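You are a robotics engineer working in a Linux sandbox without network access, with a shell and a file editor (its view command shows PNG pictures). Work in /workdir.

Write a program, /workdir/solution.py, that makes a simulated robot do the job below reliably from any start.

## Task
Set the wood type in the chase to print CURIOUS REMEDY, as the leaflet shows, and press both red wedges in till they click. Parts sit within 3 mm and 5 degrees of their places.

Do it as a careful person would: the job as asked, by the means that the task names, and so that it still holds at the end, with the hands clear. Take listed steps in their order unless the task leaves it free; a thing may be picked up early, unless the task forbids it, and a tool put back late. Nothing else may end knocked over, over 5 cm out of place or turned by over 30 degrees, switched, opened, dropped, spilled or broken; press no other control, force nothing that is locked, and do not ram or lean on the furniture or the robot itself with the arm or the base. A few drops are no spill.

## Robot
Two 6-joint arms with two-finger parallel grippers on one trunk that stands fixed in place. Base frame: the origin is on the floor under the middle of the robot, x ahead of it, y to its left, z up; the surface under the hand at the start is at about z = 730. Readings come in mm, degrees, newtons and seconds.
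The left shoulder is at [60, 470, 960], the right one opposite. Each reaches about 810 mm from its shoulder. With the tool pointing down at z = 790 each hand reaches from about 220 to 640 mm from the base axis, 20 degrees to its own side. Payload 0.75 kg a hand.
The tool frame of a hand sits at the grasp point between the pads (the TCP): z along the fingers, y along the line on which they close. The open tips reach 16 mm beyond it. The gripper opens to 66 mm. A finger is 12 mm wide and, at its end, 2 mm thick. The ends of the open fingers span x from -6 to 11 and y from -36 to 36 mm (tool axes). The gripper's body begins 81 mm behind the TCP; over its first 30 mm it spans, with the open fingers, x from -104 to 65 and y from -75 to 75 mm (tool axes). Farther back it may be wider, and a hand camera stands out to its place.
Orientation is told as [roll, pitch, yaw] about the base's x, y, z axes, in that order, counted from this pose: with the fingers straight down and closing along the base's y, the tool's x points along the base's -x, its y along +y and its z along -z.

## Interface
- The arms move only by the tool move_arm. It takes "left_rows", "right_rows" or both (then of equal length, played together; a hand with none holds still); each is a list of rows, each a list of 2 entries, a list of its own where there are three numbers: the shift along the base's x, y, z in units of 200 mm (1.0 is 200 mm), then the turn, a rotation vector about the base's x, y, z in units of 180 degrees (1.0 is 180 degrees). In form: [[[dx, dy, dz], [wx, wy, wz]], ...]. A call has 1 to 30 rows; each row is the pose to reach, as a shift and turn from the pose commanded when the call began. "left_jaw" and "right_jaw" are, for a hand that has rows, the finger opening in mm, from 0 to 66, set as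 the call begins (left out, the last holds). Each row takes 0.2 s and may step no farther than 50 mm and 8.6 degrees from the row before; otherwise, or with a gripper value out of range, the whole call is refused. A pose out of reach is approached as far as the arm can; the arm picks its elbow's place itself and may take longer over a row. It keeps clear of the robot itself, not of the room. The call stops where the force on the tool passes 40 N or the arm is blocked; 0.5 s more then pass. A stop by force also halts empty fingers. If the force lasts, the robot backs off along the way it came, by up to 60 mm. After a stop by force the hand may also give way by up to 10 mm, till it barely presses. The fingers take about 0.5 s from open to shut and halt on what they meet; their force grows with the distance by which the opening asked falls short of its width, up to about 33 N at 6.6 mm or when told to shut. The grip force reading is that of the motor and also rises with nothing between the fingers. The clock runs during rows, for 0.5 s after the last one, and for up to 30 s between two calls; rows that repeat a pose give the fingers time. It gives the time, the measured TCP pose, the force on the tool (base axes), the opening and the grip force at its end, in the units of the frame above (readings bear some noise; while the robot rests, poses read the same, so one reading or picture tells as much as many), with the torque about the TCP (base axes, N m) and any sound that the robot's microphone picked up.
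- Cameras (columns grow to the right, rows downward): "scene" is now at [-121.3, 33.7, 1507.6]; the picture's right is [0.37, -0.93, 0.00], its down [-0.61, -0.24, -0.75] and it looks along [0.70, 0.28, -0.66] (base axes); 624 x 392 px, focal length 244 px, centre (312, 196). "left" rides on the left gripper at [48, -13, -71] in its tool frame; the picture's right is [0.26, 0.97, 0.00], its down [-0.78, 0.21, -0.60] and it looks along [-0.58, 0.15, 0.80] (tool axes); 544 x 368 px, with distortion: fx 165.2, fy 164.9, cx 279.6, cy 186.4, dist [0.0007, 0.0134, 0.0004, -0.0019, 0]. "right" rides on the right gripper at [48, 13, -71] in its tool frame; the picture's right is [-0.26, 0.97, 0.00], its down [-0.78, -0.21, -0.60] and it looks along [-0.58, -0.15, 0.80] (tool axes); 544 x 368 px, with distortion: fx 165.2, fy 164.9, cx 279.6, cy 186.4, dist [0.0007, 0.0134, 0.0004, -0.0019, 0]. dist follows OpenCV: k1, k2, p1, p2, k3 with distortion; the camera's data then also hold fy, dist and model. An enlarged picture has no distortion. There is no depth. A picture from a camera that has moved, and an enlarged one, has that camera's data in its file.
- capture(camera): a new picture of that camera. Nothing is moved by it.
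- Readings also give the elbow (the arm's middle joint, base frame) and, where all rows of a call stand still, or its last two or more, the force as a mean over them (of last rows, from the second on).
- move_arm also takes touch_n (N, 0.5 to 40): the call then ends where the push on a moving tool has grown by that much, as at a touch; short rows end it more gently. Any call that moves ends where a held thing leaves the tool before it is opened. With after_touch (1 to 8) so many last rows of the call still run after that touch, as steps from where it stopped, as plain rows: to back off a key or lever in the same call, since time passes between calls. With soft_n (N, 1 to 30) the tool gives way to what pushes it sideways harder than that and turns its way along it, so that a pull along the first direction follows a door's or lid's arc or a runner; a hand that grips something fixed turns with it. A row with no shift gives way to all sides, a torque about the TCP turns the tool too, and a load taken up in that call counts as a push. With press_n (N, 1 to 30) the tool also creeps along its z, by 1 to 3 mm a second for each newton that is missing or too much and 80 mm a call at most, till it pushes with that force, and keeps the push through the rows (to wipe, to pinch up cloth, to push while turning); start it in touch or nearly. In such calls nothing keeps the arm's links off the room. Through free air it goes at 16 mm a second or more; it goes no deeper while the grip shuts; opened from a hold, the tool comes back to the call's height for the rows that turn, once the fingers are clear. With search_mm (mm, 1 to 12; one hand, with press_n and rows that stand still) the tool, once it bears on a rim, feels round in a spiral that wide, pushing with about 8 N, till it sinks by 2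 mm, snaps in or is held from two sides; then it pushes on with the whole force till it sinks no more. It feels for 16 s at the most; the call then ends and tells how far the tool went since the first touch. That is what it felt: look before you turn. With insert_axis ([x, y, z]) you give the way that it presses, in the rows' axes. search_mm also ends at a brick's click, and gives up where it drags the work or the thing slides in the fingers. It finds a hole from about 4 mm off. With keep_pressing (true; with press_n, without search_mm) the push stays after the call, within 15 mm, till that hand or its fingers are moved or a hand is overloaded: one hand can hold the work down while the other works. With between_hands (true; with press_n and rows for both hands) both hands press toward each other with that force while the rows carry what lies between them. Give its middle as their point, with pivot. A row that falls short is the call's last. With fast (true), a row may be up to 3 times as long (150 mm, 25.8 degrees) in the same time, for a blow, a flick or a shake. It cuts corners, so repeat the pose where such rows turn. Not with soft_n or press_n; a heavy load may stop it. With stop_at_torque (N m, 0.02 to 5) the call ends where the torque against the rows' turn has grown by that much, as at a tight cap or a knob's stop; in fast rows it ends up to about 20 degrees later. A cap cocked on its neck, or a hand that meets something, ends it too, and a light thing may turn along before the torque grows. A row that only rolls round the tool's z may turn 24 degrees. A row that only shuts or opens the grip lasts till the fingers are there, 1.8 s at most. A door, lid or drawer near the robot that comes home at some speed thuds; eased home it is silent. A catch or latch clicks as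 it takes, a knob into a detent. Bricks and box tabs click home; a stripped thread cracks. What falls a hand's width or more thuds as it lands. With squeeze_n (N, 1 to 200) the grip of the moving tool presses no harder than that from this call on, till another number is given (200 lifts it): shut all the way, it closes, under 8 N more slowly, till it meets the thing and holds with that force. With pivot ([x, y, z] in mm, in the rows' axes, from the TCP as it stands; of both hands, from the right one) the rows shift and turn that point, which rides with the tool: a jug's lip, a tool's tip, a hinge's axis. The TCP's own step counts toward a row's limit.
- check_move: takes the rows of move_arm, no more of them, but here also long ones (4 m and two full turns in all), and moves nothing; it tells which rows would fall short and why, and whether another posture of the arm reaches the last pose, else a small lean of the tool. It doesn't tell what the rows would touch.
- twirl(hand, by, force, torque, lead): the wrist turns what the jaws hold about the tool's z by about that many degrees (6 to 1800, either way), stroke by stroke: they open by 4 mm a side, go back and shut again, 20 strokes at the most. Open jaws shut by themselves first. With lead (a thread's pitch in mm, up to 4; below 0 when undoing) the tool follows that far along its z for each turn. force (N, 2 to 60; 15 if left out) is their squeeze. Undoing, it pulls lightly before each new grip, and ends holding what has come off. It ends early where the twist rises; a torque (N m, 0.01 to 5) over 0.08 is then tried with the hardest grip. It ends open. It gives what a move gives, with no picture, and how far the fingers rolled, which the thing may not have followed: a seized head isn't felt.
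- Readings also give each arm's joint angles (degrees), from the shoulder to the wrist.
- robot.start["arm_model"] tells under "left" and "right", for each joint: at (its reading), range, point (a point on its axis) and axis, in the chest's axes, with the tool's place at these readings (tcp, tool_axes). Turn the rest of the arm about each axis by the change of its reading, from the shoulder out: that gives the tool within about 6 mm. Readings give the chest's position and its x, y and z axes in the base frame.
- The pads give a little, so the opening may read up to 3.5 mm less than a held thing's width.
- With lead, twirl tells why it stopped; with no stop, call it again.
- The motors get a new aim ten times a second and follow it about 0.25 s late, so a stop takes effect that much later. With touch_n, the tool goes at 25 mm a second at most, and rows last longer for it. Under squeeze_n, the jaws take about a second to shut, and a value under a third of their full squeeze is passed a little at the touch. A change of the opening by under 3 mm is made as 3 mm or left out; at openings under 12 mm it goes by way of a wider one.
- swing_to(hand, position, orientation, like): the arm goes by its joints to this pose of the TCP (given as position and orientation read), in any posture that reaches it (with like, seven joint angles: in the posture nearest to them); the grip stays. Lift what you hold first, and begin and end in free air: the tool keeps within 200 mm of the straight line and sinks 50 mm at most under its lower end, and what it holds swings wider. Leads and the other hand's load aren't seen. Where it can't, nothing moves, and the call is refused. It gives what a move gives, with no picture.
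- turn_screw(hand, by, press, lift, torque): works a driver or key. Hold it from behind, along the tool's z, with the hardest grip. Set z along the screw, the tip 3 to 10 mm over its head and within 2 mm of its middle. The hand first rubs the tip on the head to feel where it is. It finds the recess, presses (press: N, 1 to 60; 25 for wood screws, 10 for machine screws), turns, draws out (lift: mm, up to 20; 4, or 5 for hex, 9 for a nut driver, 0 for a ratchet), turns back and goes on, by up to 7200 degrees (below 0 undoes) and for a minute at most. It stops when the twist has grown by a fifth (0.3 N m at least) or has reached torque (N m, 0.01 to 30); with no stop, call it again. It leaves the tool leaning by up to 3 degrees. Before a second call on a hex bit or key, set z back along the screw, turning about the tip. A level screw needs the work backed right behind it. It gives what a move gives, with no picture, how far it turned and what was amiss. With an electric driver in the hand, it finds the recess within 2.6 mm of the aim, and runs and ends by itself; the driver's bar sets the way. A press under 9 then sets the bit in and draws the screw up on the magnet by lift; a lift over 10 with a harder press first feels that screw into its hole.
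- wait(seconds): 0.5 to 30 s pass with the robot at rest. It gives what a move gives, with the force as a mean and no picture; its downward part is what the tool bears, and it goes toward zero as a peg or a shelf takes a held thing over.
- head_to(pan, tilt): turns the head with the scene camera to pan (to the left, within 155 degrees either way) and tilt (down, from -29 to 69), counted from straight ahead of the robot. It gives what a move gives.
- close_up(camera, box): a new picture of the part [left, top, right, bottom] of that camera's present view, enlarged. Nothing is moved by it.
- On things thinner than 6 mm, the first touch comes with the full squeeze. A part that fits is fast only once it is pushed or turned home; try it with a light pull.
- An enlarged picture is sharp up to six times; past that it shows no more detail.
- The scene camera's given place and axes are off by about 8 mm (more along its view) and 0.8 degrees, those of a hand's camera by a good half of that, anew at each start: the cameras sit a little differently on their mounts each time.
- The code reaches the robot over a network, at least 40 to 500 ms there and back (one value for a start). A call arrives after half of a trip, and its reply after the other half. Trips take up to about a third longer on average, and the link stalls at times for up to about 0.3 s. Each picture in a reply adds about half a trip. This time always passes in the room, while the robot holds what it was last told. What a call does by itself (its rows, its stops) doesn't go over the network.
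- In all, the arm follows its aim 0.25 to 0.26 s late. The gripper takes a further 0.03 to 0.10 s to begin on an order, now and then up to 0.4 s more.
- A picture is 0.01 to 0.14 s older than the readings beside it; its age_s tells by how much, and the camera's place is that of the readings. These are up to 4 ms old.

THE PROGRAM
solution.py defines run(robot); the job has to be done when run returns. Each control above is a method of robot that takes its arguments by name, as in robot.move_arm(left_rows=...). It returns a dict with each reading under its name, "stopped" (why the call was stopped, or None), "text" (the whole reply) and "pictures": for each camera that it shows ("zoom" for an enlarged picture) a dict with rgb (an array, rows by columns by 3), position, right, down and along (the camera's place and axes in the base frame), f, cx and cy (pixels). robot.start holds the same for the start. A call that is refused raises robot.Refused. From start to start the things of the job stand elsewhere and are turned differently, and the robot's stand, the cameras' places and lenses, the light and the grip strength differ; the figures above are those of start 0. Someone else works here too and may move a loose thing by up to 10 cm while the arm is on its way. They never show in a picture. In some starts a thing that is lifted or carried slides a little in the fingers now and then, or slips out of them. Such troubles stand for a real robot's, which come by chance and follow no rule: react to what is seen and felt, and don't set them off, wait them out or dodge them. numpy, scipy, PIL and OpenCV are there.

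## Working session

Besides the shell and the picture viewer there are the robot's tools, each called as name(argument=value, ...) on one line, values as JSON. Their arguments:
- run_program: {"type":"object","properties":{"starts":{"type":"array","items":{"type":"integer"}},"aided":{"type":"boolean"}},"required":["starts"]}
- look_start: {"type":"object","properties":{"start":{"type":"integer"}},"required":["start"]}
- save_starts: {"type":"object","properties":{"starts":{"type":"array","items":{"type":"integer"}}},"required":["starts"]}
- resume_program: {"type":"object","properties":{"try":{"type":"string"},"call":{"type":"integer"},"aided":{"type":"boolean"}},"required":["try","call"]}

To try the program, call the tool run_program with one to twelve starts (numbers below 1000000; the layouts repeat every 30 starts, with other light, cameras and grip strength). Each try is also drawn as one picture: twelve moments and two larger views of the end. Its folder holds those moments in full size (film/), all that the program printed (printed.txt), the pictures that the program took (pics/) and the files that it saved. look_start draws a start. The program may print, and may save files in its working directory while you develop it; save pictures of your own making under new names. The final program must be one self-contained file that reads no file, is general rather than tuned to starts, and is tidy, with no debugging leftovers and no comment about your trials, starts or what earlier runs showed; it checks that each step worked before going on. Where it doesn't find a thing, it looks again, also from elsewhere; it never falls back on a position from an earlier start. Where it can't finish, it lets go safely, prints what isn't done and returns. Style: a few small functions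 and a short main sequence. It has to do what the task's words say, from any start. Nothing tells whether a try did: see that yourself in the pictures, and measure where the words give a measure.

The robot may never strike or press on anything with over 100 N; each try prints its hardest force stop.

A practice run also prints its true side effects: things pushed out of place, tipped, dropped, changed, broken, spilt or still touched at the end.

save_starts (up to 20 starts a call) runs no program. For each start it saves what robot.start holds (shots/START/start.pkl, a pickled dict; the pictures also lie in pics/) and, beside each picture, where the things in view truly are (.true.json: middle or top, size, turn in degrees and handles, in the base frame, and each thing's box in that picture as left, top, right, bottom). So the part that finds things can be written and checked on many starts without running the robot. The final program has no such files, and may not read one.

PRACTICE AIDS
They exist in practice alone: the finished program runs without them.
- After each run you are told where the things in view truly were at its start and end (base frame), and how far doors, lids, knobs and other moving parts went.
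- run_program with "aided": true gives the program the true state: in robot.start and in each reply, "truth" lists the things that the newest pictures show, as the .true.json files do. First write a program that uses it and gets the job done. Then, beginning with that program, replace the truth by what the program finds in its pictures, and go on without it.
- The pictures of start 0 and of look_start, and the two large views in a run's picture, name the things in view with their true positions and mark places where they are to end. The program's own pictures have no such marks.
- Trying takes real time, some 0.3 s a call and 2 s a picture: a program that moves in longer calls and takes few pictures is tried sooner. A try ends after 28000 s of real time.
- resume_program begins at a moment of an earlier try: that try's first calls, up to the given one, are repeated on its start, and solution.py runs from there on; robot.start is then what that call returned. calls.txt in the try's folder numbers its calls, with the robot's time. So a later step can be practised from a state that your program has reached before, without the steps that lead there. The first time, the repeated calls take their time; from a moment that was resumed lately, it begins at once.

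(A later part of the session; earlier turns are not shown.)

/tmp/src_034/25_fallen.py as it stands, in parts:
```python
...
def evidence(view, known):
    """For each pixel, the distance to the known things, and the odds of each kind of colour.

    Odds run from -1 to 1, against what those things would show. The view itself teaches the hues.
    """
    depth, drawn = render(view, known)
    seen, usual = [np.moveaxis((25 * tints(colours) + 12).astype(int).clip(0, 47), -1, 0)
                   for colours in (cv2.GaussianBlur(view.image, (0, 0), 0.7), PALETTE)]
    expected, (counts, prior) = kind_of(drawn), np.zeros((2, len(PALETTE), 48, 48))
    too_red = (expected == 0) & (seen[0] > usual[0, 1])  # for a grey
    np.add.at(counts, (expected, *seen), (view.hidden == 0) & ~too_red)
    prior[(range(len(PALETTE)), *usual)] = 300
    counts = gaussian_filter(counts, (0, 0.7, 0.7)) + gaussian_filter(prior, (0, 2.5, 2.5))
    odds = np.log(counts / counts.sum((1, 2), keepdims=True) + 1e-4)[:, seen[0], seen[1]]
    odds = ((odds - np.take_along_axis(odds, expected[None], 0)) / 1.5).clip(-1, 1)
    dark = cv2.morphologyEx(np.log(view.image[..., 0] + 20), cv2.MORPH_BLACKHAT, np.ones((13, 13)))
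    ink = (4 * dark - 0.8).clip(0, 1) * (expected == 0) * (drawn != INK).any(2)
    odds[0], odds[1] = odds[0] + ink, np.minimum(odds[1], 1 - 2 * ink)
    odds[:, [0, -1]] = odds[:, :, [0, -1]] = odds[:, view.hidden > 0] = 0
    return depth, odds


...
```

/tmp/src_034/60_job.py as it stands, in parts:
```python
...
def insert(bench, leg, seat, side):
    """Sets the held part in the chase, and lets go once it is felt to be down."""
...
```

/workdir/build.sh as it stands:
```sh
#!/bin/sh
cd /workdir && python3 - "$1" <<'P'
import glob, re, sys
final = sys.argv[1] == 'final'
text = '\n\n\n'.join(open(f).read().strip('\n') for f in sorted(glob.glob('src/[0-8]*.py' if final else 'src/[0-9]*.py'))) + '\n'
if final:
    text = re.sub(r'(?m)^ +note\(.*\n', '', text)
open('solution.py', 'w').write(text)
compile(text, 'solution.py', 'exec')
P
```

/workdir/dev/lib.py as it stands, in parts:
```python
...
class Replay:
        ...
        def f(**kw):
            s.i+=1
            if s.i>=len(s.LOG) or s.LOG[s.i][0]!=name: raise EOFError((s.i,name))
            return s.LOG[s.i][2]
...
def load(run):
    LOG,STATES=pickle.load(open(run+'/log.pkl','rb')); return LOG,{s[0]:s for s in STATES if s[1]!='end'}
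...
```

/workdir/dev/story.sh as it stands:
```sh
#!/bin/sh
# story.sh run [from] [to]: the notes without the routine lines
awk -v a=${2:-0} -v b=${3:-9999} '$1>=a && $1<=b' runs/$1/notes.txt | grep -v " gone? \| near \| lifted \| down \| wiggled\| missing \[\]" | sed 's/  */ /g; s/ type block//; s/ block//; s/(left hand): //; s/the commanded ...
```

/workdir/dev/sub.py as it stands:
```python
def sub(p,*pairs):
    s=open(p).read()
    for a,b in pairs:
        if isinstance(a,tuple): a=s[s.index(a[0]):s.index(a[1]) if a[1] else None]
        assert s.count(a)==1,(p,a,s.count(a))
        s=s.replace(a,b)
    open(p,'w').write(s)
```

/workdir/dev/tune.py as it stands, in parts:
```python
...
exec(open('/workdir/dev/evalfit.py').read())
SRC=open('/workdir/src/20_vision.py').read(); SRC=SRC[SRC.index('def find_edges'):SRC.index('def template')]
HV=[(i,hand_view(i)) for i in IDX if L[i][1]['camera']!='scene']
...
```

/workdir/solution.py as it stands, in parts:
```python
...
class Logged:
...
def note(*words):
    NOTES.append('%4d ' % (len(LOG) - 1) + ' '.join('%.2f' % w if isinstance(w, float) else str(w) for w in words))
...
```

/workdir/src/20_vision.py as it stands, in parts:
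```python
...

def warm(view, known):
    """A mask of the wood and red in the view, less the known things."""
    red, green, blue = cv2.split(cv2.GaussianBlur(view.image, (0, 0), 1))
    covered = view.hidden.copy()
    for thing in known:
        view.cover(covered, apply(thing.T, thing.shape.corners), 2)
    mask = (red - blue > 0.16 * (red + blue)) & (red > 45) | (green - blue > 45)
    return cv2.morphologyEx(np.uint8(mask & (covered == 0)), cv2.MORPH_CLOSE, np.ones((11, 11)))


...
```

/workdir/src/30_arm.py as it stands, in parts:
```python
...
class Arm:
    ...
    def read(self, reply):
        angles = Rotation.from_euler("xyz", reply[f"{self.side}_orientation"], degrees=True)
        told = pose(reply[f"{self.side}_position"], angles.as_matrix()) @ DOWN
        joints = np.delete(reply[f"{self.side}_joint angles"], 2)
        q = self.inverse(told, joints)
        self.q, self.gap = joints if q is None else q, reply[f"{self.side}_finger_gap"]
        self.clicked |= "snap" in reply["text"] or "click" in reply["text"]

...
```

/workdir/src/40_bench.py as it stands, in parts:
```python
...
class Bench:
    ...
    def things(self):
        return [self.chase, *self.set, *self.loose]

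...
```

View /tmp/a.png

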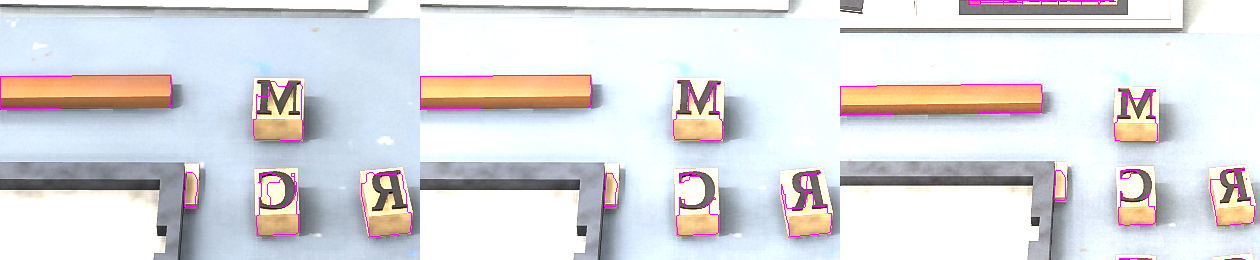

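```bash
cd /workdir && python3 - <<'P'
import sys; sys.path.insert(0,'dev')
from sub import sub
sub('src/20_vision.py',
('''    """A mask of the wood and red in the view, less the known things."""''','''    """A mask of the wood, ink and red in the view, less the known things."""'''),
('''| (green - blue > 45)
''','''| (green - blue > 45)
    mask |= cv2.morphologyEx(red, cv2.MORPH_BLACKHAT, np.ones((13, 13))) > 115
'''))
P
export OMP_NUM_THREADS=1 OPENBLAS_NUM_THREADS=1; (timeout 570 python3 dev/bright_head.py new 225,265,60 034_start70 034_start74 > /tmp/b0 2>&1 &  timeout 570 python3 dev/bright_head.py new 265,0 034_start73 027_start49 034_start76  > /tmp/b1 2>&1; wait); cat /tmp/b0; echo; cat /tmp/b1; dev/story.sh 034_start74 184 193; dev/story.sh 034_start75 24 35; dev/story.sh 034_start72 40 60
```

```text
034_start70 225.0 white 121 chase [-0.    0.06  0.17  0.04] missing [] bad [] scores [1.03 1.1  1.1 ] 89s
034_start70 265.0 white 106 chase [-0.03 -0.02  0.15  0.11] missing ['C', 'U', 'Y'] bad [] scores [1.02 1.08 1.09] 81s
034_start70 60.0 white 452 chase [-0.01  0.16  0.13 -0.07] missing [] bad [] scores [1.16 1.18 1.2 ] 91s
034_start74 225.0 white 122 chase [-0.11 -0.23 -0.12  0.21] missing [] bad [] scores [1.   1.   1.05] 95s
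034_start74 265.0 white 106 chase [-0.17 -0.39 -0.16  0.36] missing ['C'] bad [] scores [0.98 1.01 1.04] 90s
034_start74 60.0 white 460 chase [-0.   -0.08 -0.03  0.06] missing [] bad [] scores [1.11 1.14 1.17] 95s

034_start73 265.0 white 106 chase [ 0.03 -0.26  0.05  0.27] missing ['C', 'U', 'Y'] bad [] scores [1.04 1.08 1.13] 71s
034_start73 0.0 white 195 chase [ 0.17 -0.01  0.05  0.04] missing [] bad [] scores [1.18 1.19 1.2 ] 95s
027_start49 265.0 white 106 chase [-0.51  7.7  -0.08  0.61] missing ['C'] bad [] scores [1.04 1.04 1.09] 82s
027_start49 0.0 white 134 chase [-0.36  7.84  0.04  0.49] missing [] bad [] scores [1.05 1.08 1.1 ] 103s
034_start76 265.0 white 106 chase [-0.07 -0.17 -0.    0.15] missing ['C', 'U', 'R', 'O', 'U', 'S', 'R', 'E', 'E', 'D', 'Y', 'wedge'] bad ['I'] scores [0.96 0.99 1.15] 188s
 184 find M 181 0.90
 188 grip [-0.1 0.5 -3. 0.3 0.2 -0.6] 0.70
 190 home [0.3 9.2 2.9 1.3 1.5 1.7]
 191 MISHAP the left arm was stopped: stopped in row 8 the force on the tool passed its limit at 40 N (the readings are from after the stop); 
 26 find bar 196 0.89
 30 grip [ 0.2 0.2 0.4 -0.5 0.1 0.2] 0.55
 32 home [-1.2 1.4 -0.5 0.4 0.6 -0.6]
 33 MISHAP the left arm was stopped: stopped in row 1 the force on the tool passed its limit at 40 N (the readings are from after the stop); 
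 43 LEG star left 1.10 [603.5 361.8 738.8] -> [518.1 93.5 744.7] [-0. -0.2 -1. ]
 45 find star 94 0.98
 47 MISHAP the fingers do not hold the star
 54 LEG star left 4.27 [654.5 351.4 738.8] -> [620. 350. 738.8] [ 0.1 -0.2 -1. ]
 56 find star 108 0.91
 58 MISHAP the left arm was stopped: stopped in row 10 the held thing left the tool; 
```

```bash
cd /workdir && python3 - <<'P'
import sys; sys.path.insert(0,'dev')
from sub import sub
sub('src/20_vision.py',
('''    mask |= cv2.morphologyEx(red, cv2.MORPH_BLACKHAT, np.ones((13, 13))) > 115
''','''    mask |= cv2.dilate(strokes(red), np.ones((7, 7))) > 115
'''),
('''def warm(view, known):''','''def strokes(image):
    """By how much each pixel is darker than what lies around it, if it is part of a thin line."""
    return cv2.morphologyEx(image, cv2.MORPH_BLACKHAT, np.ones((13, 13)))


def warm(view, known):'''))
sub('src/25_fallen.py',('''    dark = cv2.morphologyEx(np.log(view.image[..., 0] + 20), cv2.MORPH_BLACKHAT, np.ones((13, 13)))
''','''    dark = strokes(np.log(view.image[..., 0] + 20))
'''))
P
cat > /tmp/t.py <<'P'
exec(open('/workdir/dev/lib.py').read())
for run,ks in (('034_start75',range(30,36)),('034_start74',range(188,194))):
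    LOG,S=load('runs/'+run)
    for i in ks:
        n,kw,r=LOG[i]
        if n!='close_up': print(run[-2:],i,n,len(kw.get('left_rows',[])),kw.get('left_jaw'),r['left_position'],r['left_wrist_force'],r['left_joint angles'],r['left_finger_gap'])
for run in sorted(glob.glob('runs/034*')):
    LOG,S=load(run); SE=pickle.load(open(run+'/sends.pkl','rb'))
    F=[(round(norm(LOG[s[0]][2][s[1]+'_wrist_force'])),s[0],s[9]) for s in SE]
    print(run[-2:],int(np.median([f[0] for f in F])),sorted(F,key=lambda f:-f[0])[:5])
P
python3 /tmp/t.py;  export OMP_NUM_THREADS=1 OPENBLAS_NUM_THREADS=1; (timeout 500 python3 dev/bright_head.py new 265,0 034_start70 034_start74 > /tmp/b0 2>&1 &  timeout 500 python3 dev/bright_head.py new 265,0 034_start76 027_start49  > /tmp/b1 2>&1; wait); cat /tmp/b0 /tmp/b1
```

```text
75 31 move_arm 5 None [493.6, 232.3, 785.6] [3.9, -1.2, 3.5] [22.0, 33.6, 0.0, 100.8, 33.9, 31.4, -100.9] 19.1
75 32 move_arm 21 None [490.8, 237.7, 763.1] [-5.2, 2.0, 13.9] [19.8, 40.2, 0.0, 92.4, 31.1, 44.4, -95.2] 19.1
75 33 move_arm 11 32.1 [489.2, 237.4, 762.6] [-2.3, 0.6, -0.5] [19.8, 40.3, 0.0, 92.3, 31.2, 45.0, -95.2] 29.0
75 34 move_arm 5 None [486.0, 239.0, 795.8] [0.3, 0.0, -6.6] [19.8, 36.1, 0.0, 92.3, 28.7, 49.4, -91.9] 26.4
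75 35 swing_to 0 None [483.0, 240.8, 796.0] [1.3, -0.7, -2.1] [19.8, 36.1, 0.0, 92.3, 28.1, 50.4, -91.0] 26.4
74 189 move_arm 3 None [465.2, 163.8, 800.2] [-8.1, 4.9, 2.7] [32.8, 41.3, 0.0, 78.7, 12.8, 59.6, -60.8] 34.9
74 190 move_arm 21 None [470.4, 165.2, 775.8] [-21.1, 18.6, 18.9] [33.0, 43.4, 0.0, 79.9, 11.3, 54.4, -59.6] 34.9
74 191 move_arm 15 None [470.3, 164.9, 776.7] [-4.4, 3.3, 4.6] [32.7, 43.5, 0.0, 79.5, 12.3, 55.0, -60.6] 34.9
74 192 move_arm 5 None [467.1, 167.5, 808.5] [0.8, -0.8, -5.5] [32.6, 40.2, 0.0, 78.9, 11.7, 60.1, -59.0] 34.9
74 193 swing_to 0 None [463.7, 169.5, 808.7] [1.5, -1.2, 0.1] [32.6, 40.2, 0.0, 78.9, 11.5, 61.3, -58.8] 34.9
68 8 [(23, 129, 'S'), (21, 54, 'star'), (18, 32, None), (18, 71, 'U'), (18, 88, None)]
69 8 [(23, 31, None), (23, 154, None), (21, 131, 'S'), (21, 142, 'R'), (20, 126, 'S')]
70 8 [(23, 125, 'S'), (23, 242, 'Y'), (21, 137, 'R'), (21, 278, None), (21, 309, None)]
71 8 [(21, 211, 'E'), (20, 52, 'star'), (20, 174, 'M'), (20, 291, 'wedge'), (20, 315, None)]
72 8 [(22, 161, 'S'), (21, 85, 'star'), (21, 340, None), (20, 105, 'U'), (20, 146, 'U')]
73 7 [(21, 110, 'U'), (21, 171, 'M'), (20, 123, 'S'), (20, 178, None), (19, 308, None)]
74 9 [(34, 190, 'M'), (28, 237, 'E'), (24, 57, 'C'), (24, 335, None), (23, 209, 'M')]
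75 8 [(25, 84, None), (22, 165, None), (21, 200, 'M'), (20, 210, None), (20, 307, None)]
76 7 [(23, 153, 'R'), (22, 128, 'S'), (21, 312, None), (20, 54, 'star'), (20, 278, None)]
77 8 [(25, 121, 'S'), (24, 48, 'star'), (22, 241, 'Y'), (22, 253, 'cog'), (22, 273, None)]
78 7 [(22, 137, None), (21, 139, 'R'), (21, 282, 'wedge'), (20, 112, 'U'), (20, 126, 'S')]
79 8 [(23, 124, 'S'), (22, 180, 'M'), (22, 286, None), (21, 137, 'R'), (21, 318, None)]
034_start70 265.0 white 106 chase [-0.03 -0.02  0.15  0.11] missing [] bad [] scores [1.02 1.06 1.08] 99s
034_start70 0.0 white 214 chase [-0.    0.15  0.15 -0.05] missing [] bad [] scores [1.15 1.17 1.18] 100s
034_start74 265.0 white 106 chase [-0.17 -0.39 -0.16  0.36] missing [] bad [] scores [0.98 1.01 1.04] 92s
034_start74 0.0 white 222 chase [ 0.01 -0.03  0.02  0.02] missing [] bad [] scores [1.09 1.12 1.16] 86s
034_start76 265.0 white 106 chase [-0.07 -0.17 -0.    0.15] missing ['R', 'O', 'U', 'S', 'R', 'E', 'E', 'D', 'Y', 'wedge'] bad ['I'] scores [0.96 0.99 1.05] 177s
034_start76 0.0 white 266 chase [ 0.04 -0.04  0.01  0.04] missing ['R', 'I', 'O', 'U', 'S', 'R', 'E', 'E', 'D', 'Y', 'wedge', 'wedge'] bad [] scores [1.18 1.24 1.25] 188s
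027_start49 265.0 white 106 chase [-0.51  7.7  -0.08  0.61] missing [] bad [] scores [1.04 1.04 1.09] 73s
```

```bash
cd /workdir && python3 - <<'P'
import pickle
LOG,_=pickle.load(open('runs/034_start76/log.pkl','rb'))
print([(i,n,kw.get('box')) for i,(n,kw,r) in enumerate(LOG[:30]) if n in('capture','head_to') or kw.get('camera')=='scene'])
P
head -3 runs/034_start76/notes.txt | cut -c1-100; grep cpu runs/034*/notes.txt | tr '\n' ' '
```

```text
[(11, 'head_to', None), (12, 'capture', None), (13, 'close_up', [182, 190, 307, 268]), (15, 'close_up', [399, 185, 524, 263]), (16, 'close_up', [324, 184, 449, 262]), (17, 'close_up', [248, 182, 373, 261]), (18, 'close_up', [173, 181, 297, 260]), (19, 'close_up', [97, 180, 222, 258]), (20, 'close_up', [186, 161, 311, 239]), (21, 'close_up', [277, 155, 402, 233])]
  21 missing []
  26 calibrated [12.  12.5  7.6  0.4  0.9 -0.4 -0.8  0.7  0.2  1.8  1.5  1.2 -0.2  0.  -0.  -0.2  0.
  29 calibrated [-1.7  8.7 -2.1 -1.   0.   0.7 -1.2 -0.   0.1  1.3 -0.2  0.5  0.   0.1  0.   0.3 -0.
runs/034_start68/notes.txt:cpu 157 runs/034_start69/notes.txt:cpu 253 runs/034_start70/notes.txt:cpu 197 runs/034_start71/notes.txt:cpu 259 runs/034_start72/notes.txt:cpu 231 runs/034_start73/notes.txt:cpu 224 runs/034_start74/notes.txt:cpu 259 runs/034_start75/notes.txt:cpu 233 runs/034_start76/notes.txt:cpu 219 runs/034_start77/notes.txt:cpu 236 runs/034_start78/notes.txt:cpu 173 runs/034_start79/notes.txt:cpu 250 
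```

```bash
cd /workdir && cat > dev/bright_test.py <<'P'

# ================================================================ practice test: overexposed cameras
GAINS = {}
_getattr = Logged.__getattr__
def __getattr__(s, name):
    if not GAINS:
        pics = s.start['pictures']
        level = {c: np.percentile(pics[c]['rgb'].mean(2), 70) for c in pics}
        head = int(abs(s.start['left_position'][0]) * 10) % 2
        real = level['right'] > 250
        GAINS.update(left=1 if real else 2.3 * 159 / level['left'], right=1 if real else 2.3 * 143 / level['right'],
                     scene=2.1 * 172 / level['scene'] if head and not real else 1)
        note('GAINS', GAINS)
    f = _getattr(s, name)
    def g(**kw):
        r = f(**kw)
        if 'camera' in kw:
            for p in r['pictures'].values():
                p['rgb'] = np.minimum(p['rgb'] * float(GAINS[kw['camera']]), 255).astype('u1')
        return r
    return g
Logged.__getattr__ = __getattr__
P
./build.sh && cat dev/bright_test.py >> solution.py && python3 -m py_compile solution.py && rm -rf /tmp/src_035 && cp -r src /tmp/src_035
```

```text
(no output)
```

run_program(starts=[68,70,73,74,77,78], aided=true)

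```text
start 68: the program ran to its end; ended at 986 s after 334 calls; force stops 0; side effects: none; picture: runs/040_start68/film.png
truly, at the start (base frame, mm): spacing bar middle [625.0, 195.0, 747.0], turned -89.0 degrees; star type block middle [606.0, 365.0, 753.0], turned 85.0 degrees; letter c block middle [528.0, 15.0, 753.0], turned -88.0 degrees; letter u block middle [450.0, 15.0, 753.0], turned -92.0 degrees; letter r block middle [528.0, -51.0, 753.0], turned -83.0 degrees; letter i block middle [606.0, 431.0, 753.0], turned -94.0 degrees; letter o block middle [528.0, 497.0, 753.0], turned -97.0 degrees; letter u block middle [450.0, 365.0, 753.0], turned -92.0 degrees; letter s block middle [450.0, -51.0, 753.0], turned 97.0 degrees; letter r block middle [528.0, 431.0, 753.0], turned -84.0 degrees; letter e block middle [450.0, 431.0, 753.0], turned 85.0 degrees; letter m block middle [606.0, 15.0, 753.0], turned -91.0 degrees; letter e block middle [528.0, -117.0, 753.0], turned -83.0 degrees; letter d block middle [450.0, 497.0, 753.0], turned 96.0 degrees; letter y block middle [450.0, -117.0, 753.0], turned -88.0 degrees; cog type block middle [528.0, 365.0, 753.0], turned -88.0 degrees
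truly, at the end (base frame, mm): spacing bar middle [496.0, 189.0, 753.0], turned -90.0 degrees; star type block middle [524.0, 95.0, 759.0], turned 90.0 degrees; letter c block middle [524.0, 118.0, 759.0], turned -90.0 degrees; letter u block middle [524.0, 144.0, 759.0], turned -90.0 degrees; letter r block middle [468.0, 98.0, 759.0], turned -90.0 degrees; letter i block middle [524.0, 190.0, 759.0], turned -90.0 degrees; letter o block middle [524.0, 211.0, 759.0], turned -90.0 degrees; letter u block middle [524.0, 237.0, 759.0], turned -90.0 degrees; letter s block middle [524.0, 263.0, 759.0], turned -90.0 degrees; letter r block middle [524.0, 170.0, 759.0], turned -90.0 degrees; letter e block middle [468.0, 123.0, 759.0], turned -90.0 degrees; letter m block middle [468.0, 151.0, 759.0], turned -90.0 degrees; letter e block middle [467.0, 179.0, 759.0], turned -90.0 degrees; letter d block middle [467.0, 204.0, 759.0], turned -90.0 degrees; letter y block middle [467.0, 230.0, 759.0], turned -90.0 degrees; cog type block middle [467.0, 260.0, 759.0], turned -91.0 degrees
Both rows are set and both wedges have clicked.

start 70: the program ran to its end; ended at 833 s after 322 calls; force stops 0; side effects: none; picture: runs/040_start70/film.png
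truly, at the start (base frame, mm): spacing bar middle [625.0, 195.0, 747.0], turned -89.0 degrees; star type block middle [606.0, 365.0, 753.0], turned 85.0 degrees; letter c block middle [528.0, 15.0, 753.0], turned -88.0 degrees; letter u block middle [450.0, 15.0, 753.0], turned -92.0 degrees; letter r block middle [528.0, -51.0, 753.0], turned -83.0 degrees; letter i block middle [606.0, 431.0, 753.0], turned -94.0 degrees; letter o block middle [528.0, 497.0, 753.0], turned -97.0 degrees; letter u block middle [450.0, 365.0, 753.0], turned -92.0 degrees; letter s block middle [450.0, -51.0, 753.0], turned 97.0 degrees; letter r block middle [528.0, 431.0, 753.0], turned -84.0 degrees; letter e block middle [450.0, 431.0, 753.0], turned 85.0 degrees; letter m block middle [606.0, 15.0, 753.0], turned -91.0 degrees; letter e block middle [528.0, -117.0, 753.0], turned -83.0 degrees; letter d block middle [450.0, 497.0, 753.0], turned 96.0 degrees; letter y block middle [450.0, -117.0, 753.0], turned -88.0 degrees; cog type block middle [528.0, 365.0, 753.0], turned -88.0 degrees
truly, at the end (base frame, mm): spacing bar middle [496.0, 189.0, 753.0], turned -90.0 degrees; star type block middle [524.0, 96.0, 759.0], turned 90.0 degrees; letter c block middle [524.0, 119.0, 759.0], turned -90.0 degrees; letter u block middle [524.0, 237.0, 759.0], turned -90.0 degrees; letter r block middle [468.0, 98.0, 759.0], turned -90.0 degrees; letter i block middle [524.0, 191.0, 759.0], turned -90.0 degrees; letter o block middle [524.0, 211.0, 759.0], turned -90.0 degrees; letter u block middle [524.0, 145.0, 759.0], turned -90.0 degrees; letter s block middle [524.0, 263.0, 759.0], turned -90.0 degrees; letter r block middle [524.0, 171.0, 759.0], turned -90.0 degrees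; letter e block middle [468.0, 123.0, 759.0], turned -90.0 degrees; letter m block middle [468.0, 151.0, 759.0], turned -90.0 degrees; letter e block middle [468.0, 180.0, 759.0], turned -90.0 degrees; letter d block middle [468.0, 205.0, 759.0], turned -90.0 degrees; letter y block middle [468.0, 231.0, 759.0], turned -90.0 degrees; cog type block middle [467.0, 260.0, 759.0], turned -90.0 degrees
Both rows are set and both wedges have clicked.

start 73: the program ran to its end; ended at 860 s after 313 calls; force stops 0; side effects: none; picture: runs/040_start73/film.png
truly, at the start (base frame, mm): spacing bar middle [625.0, 195.0, 747.0], turned -89.0 degrees; star type block middle [606.0, 365.0, 753.0], turned 85.0 degrees; letter c block middle [528.0, 15.0, 753.0], turned -88.0 degrees; letter u block middle [450.0, 15.0, 753.0], turned -92.0 degrees; letter r block middle [528.0, -51.0, 753.0], turned -83.0 degrees; letter i block middle [606.0, 431.0, 753.0], turned -94.0 degrees; letter o block middle [528.0, 497.0, 753.0], turned -97.0 degrees; letter u block middle [450.0, 365.0, 753.0], turned -92.0 degrees; letter s block middle [450.0, -51.0, 753.0], turned 97.0 degrees; letter r block middle [528.0, 431.0, 753.0], turned -84.0 degrees; letter e block middle [450.0, 431.0, 753.0], turned 85.0 degrees; letter m block middle [606.0, 15.0, 753.0], turned -91.0 degrees; letter e block middle [528.0, -117.0, 753.0], turned -83.0 degrees; letter d block middle [450.0, 497.0, 753.0], turned 96.0 degrees; letter y block middle [450.0, -117.0, 753.0], turned -88.0 degrees; cog type block middle [528.0, 365.0, 753.0], turned -88.0 degrees
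truly, at the end (base frame, mm): spacing bar middle [496.0, 189.0, 753.0], turned -90.0 degrees; star type block middle [524.0, 95.0, 759.0], turned 90.0 degrees; letter c block middle [524.0, 118.0, 759.0], turned -90.0 degrees; letter u block middle [524.0, 144.0, 759.0], turned -90.0 degrees; letter r block middle [467.0, 98.0, 759.0], turned -90.0 degrees; letter i block middle [524.0, 191.0, 759.0], turned -90.0 degrees; letter o block middle [524.0, 211.0, 759.0], turned -90.0 degrees; letter u block middle [524.0, 237.0, 759.0], turned -90.0 degrees; letter s block middle [524.0, 263.0, 759.0], turned -90.0 degrees; letter r block middle [524.0, 171.0, 759.0], turned -90.0 degrees; letter e block middle [467.0, 124.0, 759.0], turned -90.0 degrees; letter m block middle [467.0, 152.0, 759.0], turned -90.0 degrees; letter e block middle [467.0, 180.0, 759.0], turned -90.0 degrees; letter d block middle [467.0, 205.0, 759.0], turned -90.0 degrees; letter y block middle [467.0, 231.0, 759.0], turned -89.0 degrees; cog type block middle [467.0, 260.0, 759.0], turned -89.0 degrees
Both rows are set and both wedges have clicked.

start 74: the program ran to its end; ended at 1597 s after 594 calls; force stops 1, the hardest at 41 N; side effects: none; picture: runs/040_start74/film.png
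truly, at the start (base frame, mm): spacing bar middle [625.0, 195.0, 747.0], turned -89.0 degrees; star type block middle [606.0, 365.0, 753.0], turned 85.0 degrees; letter c block middle [528.0, 15.0, 753.0], turned -88.0 degrees; letter u block middle [450.0, 15.0, 753.0], turned -92.0 degrees; letter r block middle [528.0, -51.0, 753.0], turned -83.0 degrees; letter i block middle [606.0, 431.0, 753.0], turned -94.0 degrees; letter o block middle [528.0, 497.0, 753.0], turned -97.0 degrees; letter u block middle [450.0, 365.0, 753.0], turned -92.0 degrees; letter s block middle [450.0, -51.0, 753.0], turned 97.0 degrees; letter r block middle [528.0, 431.0, 753.0], turned -84.0 degrees; letter e block middle [450.0, 431.0, 753.0], turned 85.0 degrees; letter m block middle [606.0, 15.0, 753.0], turned -91.0 degrees; letter e block middle [528.0, -117.0, 753.0], turned -83.0 degrees; letter d block middle [450.0, 497.0, 753.0], turned 96.0 degrees; letter y block middle [450.0, -117.0, 753.0], turned -88.0 degrees; cog type block middle [528.0, 365.0, 753.0], turned -88.0 degrees
truly, at the end (base frame, mm): spacing bar middle [496.0, 188.0, 753.0], turned -90.0 degrees; star type block middle [525.0, 95.0, 759.0], turned 90.0 degrees; letter c block middle [525.0, 118.0, 759.0], turned -90.0 degrees; letter u block middle [525.0, 144.0, 759.0], turned -90.0 degrees; letter r block middle [468.0, 98.0, 759.0], turned -90.0 degrees; letter i block middle [525.0, 190.0, 759.0], turned -90.0 degrees; letter o block middle [525.0, 210.0, 759.0], turned -90.0 degrees; letter u block middle [525.0, 236.0, 759.0], turned -90.0 degrees; letter s block middle [525.0, 262.0, 759.0], turned -90.0 degrees; letter r block middle [525.0, 170.0, 759.0], turned -90.0 degrees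; letter e block middle [468.0, 123.0, 759.0], turned -90.0 degrees; letter m block middle [468.0, 151.0, 759.0], turned -90.0 degrees; letter e block middle [468.0, 179.0, 759.0], turned -90.0 degrees; letter d block middle [468.0, 204.0, 759.0], turned -90.0 degrees; letter y block middle [467.0, 230.0, 759.0], turned -90.0 degrees; cog type block middle [467.0, 259.0, 759.0], turned -90.0 degrees
Not finished: these do not show in their places: wedge. Not set: nothing.

start 77: the program ran to its end; ended at 964 s after 320 calls; force stops 0; side effects: none; picture: runs/040_start77/film.png
truly, at the start (base frame, mm): spacing bar middle [625.0, 195.0, 747.0], turned -89.0 degrees; star type block middle [606.0, 365.0, 753.0], turned 85.0 degrees; letter c block middle [528.0, 15.0, 753.0], turned -88.0 degrees; letter u block middle [450.0, 15.0, 753.0], turned -92.0 degrees; letter r block middle [528.0, -51.0, 753.0], turned -83.0 degrees; letter i block middle [606.0, 431.0, 753.0], turned -94.0 degrees; letter o block middle [528.0, 497.0, 753.0], turned -97.0 degrees; letter u block middle [450.0, 365.0, 753.0], turned -92.0 degrees; letter s block middle [450.0, -51.0, 753.0], turned 97.0 degrees; letter r block middle [528.0, 431.0, 753.0], turned -84.0 degrees; letter e block middle [450.0, 431.0, 753.0], turned 85.0 degrees; letter m block middle [606.0, 15.0, 753.0], turned -91.0 degrees; letter e block middle [528.0, -117.0, 753.0], turned -83.0 degrees; letter d block middle [450.0, 497.0, 753.0], turned 96.0 degrees; letter y block middle [450.0, -117.0, 753.0], turned -88.0 degrees; cog type block middle [528.0, 365.0, 753.0], turned -88.0 degrees
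truly, at the end (base frame, mm): spacing bar middle [496.0, 189.0, 753.0], turned -90.0 degrees; star type block middle [525.0, 95.0, 759.0], turned 90.0 degrees; letter c block middle [525.0, 118.0, 759.0], turned -90.0 degrees; letter u block middle [524.0, 144.0, 759.0], turned -90.0 degrees; letter r block middle [468.0, 98.0, 759.0], turned -90.0 degrees; letter i block middle [524.0, 191.0, 759.0], turned -90.0 degrees; letter o block middle [524.0, 211.0, 759.0], turned -90.0 degrees; letter u block middle [524.0, 237.0, 759.0], turned -90.0 degrees; letter s block middle [524.0, 263.0, 759.0], turned -90.0 degrees; letter r block middle [524.0, 170.0, 759.0], turned -90.0 degrees; letter e block middle [467.0, 123.0, 759.0], turned -90.0 degrees; letter m block middle [468.0, 152.0, 759.0], turned -90.0 degrees; letter e block middle [468.0, 180.0, 759.0], turned -90.0 degrees; letter d block middle [467.0, 205.0, 759.0], turned -90.0 degrees; letter y block middle [467.0, 231.0, 759.0], turned -90.0 degrees; cog type block middle [467.0, 260.0, 759.0], turned -90.0 degrees
Both rows are set and both wedges have clicked.

start 78: the program ran to its end; ended at 773 s after 306 calls; force stops 0; side effects: none; picture: runs/040_start78/film.png
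truly, at the start (base frame, mm): spacing bar middle [625.0, 195.0, 747.0], turned -89.0 degrees; star type block middle [606.0, 365.0, 753.0], turned 85.0 degrees; letter c block middle [528.0, 15.0, 753.0], turned -88.0 degrees; letter u block middle [450.0, 15.0, 753.0], turned -92.0 degrees; letter r block middle [528.0, -51.0, 753.0], turned -83.0 degrees; letter i block middle [606.0, 431.0, 753.0], turned -94.0 degrees; letter o block middle [528.0, 497.0, 753.0], turned -97.0 degrees; letter u block middle [450.0, 365.0, 753.0], turned -92.0 degrees; letter s block middle [450.0, -51.0, 753.0], turned 97.0 degrees; letter r block middle [528.0, 431.0, 753.0], turned -84.0 degrees; letter e block middle [450.0, 431.0, 753.0], turned 85.0 degrees; letter m block middle [606.0, 15.0, 753.0], turned -91.0 degrees; letter e block middle [528.0, -117.0, 753.0], turned -83.0 degrees; letter d block middle [450.0, 497.0, 753.0], turned 96.0 degrees; letter y block middle [450.0, -117.0, 753.0], turned -88.0 degrees; cog type block middle [528.0, 365.0, 753.0], turned -88.0 degrees
truly, at the end (base frame, mm): spacing bar middle [496.0, 189.0, 753.0], turned -90.0 degrees; star type block middle [524.0, 96.0, 759.0], turned 90.0 degrees; letter c block middle [524.0, 119.0, 759.0], turned -90.0 degrees; letter u block middle [524.0, 145.0, 759.0], turned -90.0 degrees; letter r block middle [467.0, 99.0, 759.0], turned -90.0 degrees; letter i block middle [524.0, 191.0, 759.0], turned -90.0 degrees; letter o block middle [524.0, 211.0, 759.0], turned -90.0 degrees; letter u block middle [524.0, 237.0, 759.0], turned -90.0 degrees; letter s block middle [524.0, 264.0, 759.0], turned -90.0 degrees; letter r block middle [524.0, 171.0, 759.0], turned -90.0 degrees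; letter e block middle [467.0, 124.0, 759.0], turned -90.0 degrees; letter m block middle [467.0, 152.0, 759.0], turned -90.0 degrees; letter e block middle [467.0, 180.0, 759.0], turned -90.0 degrees; letter d block middle [467.0, 205.0, 759.0], turned -90.0 degrees; letter y block middle [467.0, 231.0, 759.0], turned -90.0 degrees; cog type block middle [467.0, 260.0, 759.0], turned -90.0 degrees
Both rows are set and both wedges have clicked.
```

```bash
cd /workdir; grep -E "GAINS" runs/040_start*/notes.txt | sed 's/np.float64//g; s/\(\.[0-9]\)[0-9]*/\1/g' | cut -c10-120;  grep -E "MISHAP|END" runs/040_start*/notes.txt | sed 's/(left hand): //' | cut -c10-130; dev/story.sh 040_start74 170 9999 | cut -c1-120 | grep -v "grip\|LEG" | head -90; tail -22 runs/040_start74/notes.txt | grep wedge | cut -c1-100
```

```text
start68/notes.txt:   0 GAINS {'left': 1, 'right': 1, 'scene': 1}
start70/notes.txt:   0 GAINS {'left': (2.5), 'right': (2.0), 'scene': 1}
start73/notes.txt:   0 GAINS {'left': (2.0), 'right': (1.9), 'scene': 1}
start74/notes.txt:   0 GAINS {'left': (2.8), 'right': (2.3), 'scene': (2.3)}
start77/notes.txt:   0 GAINS {'left': (2.3), 'right': (1.8), 'scene': 1}
start78/notes.txt:   0 GAINS {'left': (2.0), 'right': (2.1), 'scene': (1.6)}
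start68/notes.txt:  45 MISHAP the fingers do not hold the star
start74/notes.txt: 103 MISHAP the fingers do not hold the O
start74/notes.txt: 283 MISHAP the left arm was stopped: stopped in row 3 the force on the tool passed its limit at 41 N (
start74/notes.txt: 594 END these do not show in their places: wedge
 171 find S 111 0.82
 179 home [ 0.3 4.9 1.1 -0.2 1.5 0.6]
 182 left [ 0.4 0.6 2. 1.3 -0.2 0. ] 0.54 True
 187 find R 119 0.89
 194 put [-0.4 -0.9 -0.6 -0.4 0.4 0.1]
 196 stands [-0.5 -0.5 -0. 0. -0. 0.3] 0.76
 201 find R 104 0.88
 207 home [0.7 4.5 1.9 0.3 1. 1.5]
 210 left [-1.6 0. 2.4 -1.2 -0.4 0.3] 0.80 True
 213 find E 84 0.62
 221 home [ 0.5 0.7 1.9 -0.3 0.4 0.8]
 223 left [ 0. 1. 1.4 0.2 -0.7 0.9] 0.75 True
 226 find M 152 0.59
 231 put [-0. -0. -0.4 -0.8 -0.1 0.7]
 233 stands [-0.6 -0.5 0. 0. 0. 1.6] 0.71
 236 find M 136 0.81
 242 home [ 0.4 1.8 2.1 -0.2 0.6 1. ]
 245 left [-0.7 1.1 1.9 0.2 -0. 1.2] 0.77 True
 249 find E 105 0.80
 254 put [-2. -1.6 -1.4 -0.6 0.4 0.5]
 256 stands [-1.3 -1.3 -0. -0. -0. 0.2] 0.56
 261 find E 115 0.62
 267 home [0.2 7.3 3.4 0.2 1.2 1.1]
 270 left [-0.7 1.8 1.6 0.2 -0.6 0.8] 0.76 True
 272 find D 95 0.48
 279 home [0.3 7.5 0.9 0.6 1.1 1.7]
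 282 left [ 0.6 3.8 1.6 -1.1 -0.6 3. ] 0.73 True
 283 MISHAP the left arm was stopped: stopped in row 3 the force on the tool passed its limit at 41 N (the readings are 
 295 find Y 83 0.88
 300 put [-1.2 1.5 -1.2 0.2 -0.5 0.8]
 302 stands [-1.2 1.5 0. 0. 0. 0. ] 0.41
 307 find Y 93 0.86
 317 home [ 0.7 5.7 1.5 -0.2 0.5 1.4]
 320 left [ 0.3 0.9 1.1 0. -0.4 0.8] 0.89 True
 323 find cog 84 0.20
 342 examined cog 6 0.44 [517.4 354.4 749.5] [-0. 0. 1.] [1. 0.1 0. ]
 344 find cog 91 0.37
 349 put [-1.2 0.7 -0.1 0.2 0.5 -0.8]
 364 find cog 72 0.25
 383 examined cog 6 0.44 [519.6 349.4 748.3] [0. 0. 1.] [ 1. -0. -0.]
 385 find cog 91 0.27
 390 put [-1.5 -0.2 -0.7 0.2 0.3 -0.2]
 405 find cog 91 0.05
 424 examined cog 6 0.46 [519.1 349.7 749.3] [0. 0. 1.] [ 1. 0. -0.]
 426 find cog 91 0.46
 431 put [-1.2 0.6 0. -0. 0.4 -0.1]
 446 find cog 83 0.33
 465 examined cog 6 0.47 [519.3 349.4 749.5] [ 0. -0. 1.] [-1. 0. 0.]
 469 find cog 72 0.54
 474 put [ 0.6 -0.1 0.1 -0.1 -0.5 -0. ]
 488 find cog 91 0.08
 507 examined cog 6 0.45 [520.9 349.3 748.8] [ 0. -0. 1.] [-1. 0. 0.]
 509 find cog 89 0.09
 514 put [-1.4 -0.3 -0.5 0. 0.6 0.2]
 528 find cog 86 0.52
 534 home [ 0.4 5.1 0.3 -0.2 1.1 2.3]
 537 left [-0.5 2.4 1.5 1.5 -0.8 -0.2] 0.64 True
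 539 find wedge 60 0.70
 545 home [ 0.6 -2.6 4.4 -1. -0.5 0.3]
 547 left [-0.3 0.3 0.3 0.1 -0.3 0.8] 0.48 True
 553 press 8 [ 1.2 0.1 1.3 -0.2 -0.5 -0.1] True
 558 find wedge 86 0.92
 567 put [-1.3 0.7 0.8 -0.4 -0.8 0.6]
 569 stands [-1.7 1. 0. 0. -0. 1.2] 0.46
 574 find wedge 66 0.88
 582 home [ 0.4 -0.2 -0. -0.5 0.5 0.6]
 584 left [ 0.5 -0.3 0.2 0.2 0.4 0.5] 0.65 True
 590 press 8 [ 2.6 1.4 0.9 0.2 -0.6 0.1] True
 594 END these do not show in their places: wedge
 594 gone? wedge 0.67 [ 0.5 -1.9 -0.   0.  -0.  -0.9]
 594 gone? wedge 1.28 [ 1.3 -1.3  0.   0.  -0.  -0.2]
 594 END these do not show in their places: wedge
```

```bash
cd /workdir && cat build.sh && diff -rq src /tmp/src_035; ./build.sh final && wc -l solution.py && awk 'length>100' solution.py | wc -l && grep -n -i -E "note\(|truth|debug|trial|start [0-9]|open\(|pickle" solution.py; python -m pyflakes solution.py 2>&1 | head
```

```text
#!/bin/sh
cd /workdir && python3 - "$1" <<'P'
import glob, re, sys
final = sys.argv[1] == 'final'
text = '\n\n\n'.join(open(f).read().strip('\n') for f in sorted(glob.glob('src/[0-8]*.py' if final else 'src/[0-9]*.py'))) + '\n'
if final:
    text = re.sub(r'(?m)^ +note\(.*\n', '', text)
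open('solution.py', 'w').write(text)
compile(text, 'solution.py', 'exec')
P
1463 solution.py
0
941:            trial = Thing(thing.name, thing.T, ROUGH)
943:            score = rate(view, trial, self.besides(thing), 3)
944:            if score < SURE or not trial.is_at(thing.T, SEATED):
946:            elif not trial.is_at(thing.T, 2):
947:                thing.T, thing.slack = trial.T, ROUGH
python3.13: No module named pyflakes
```

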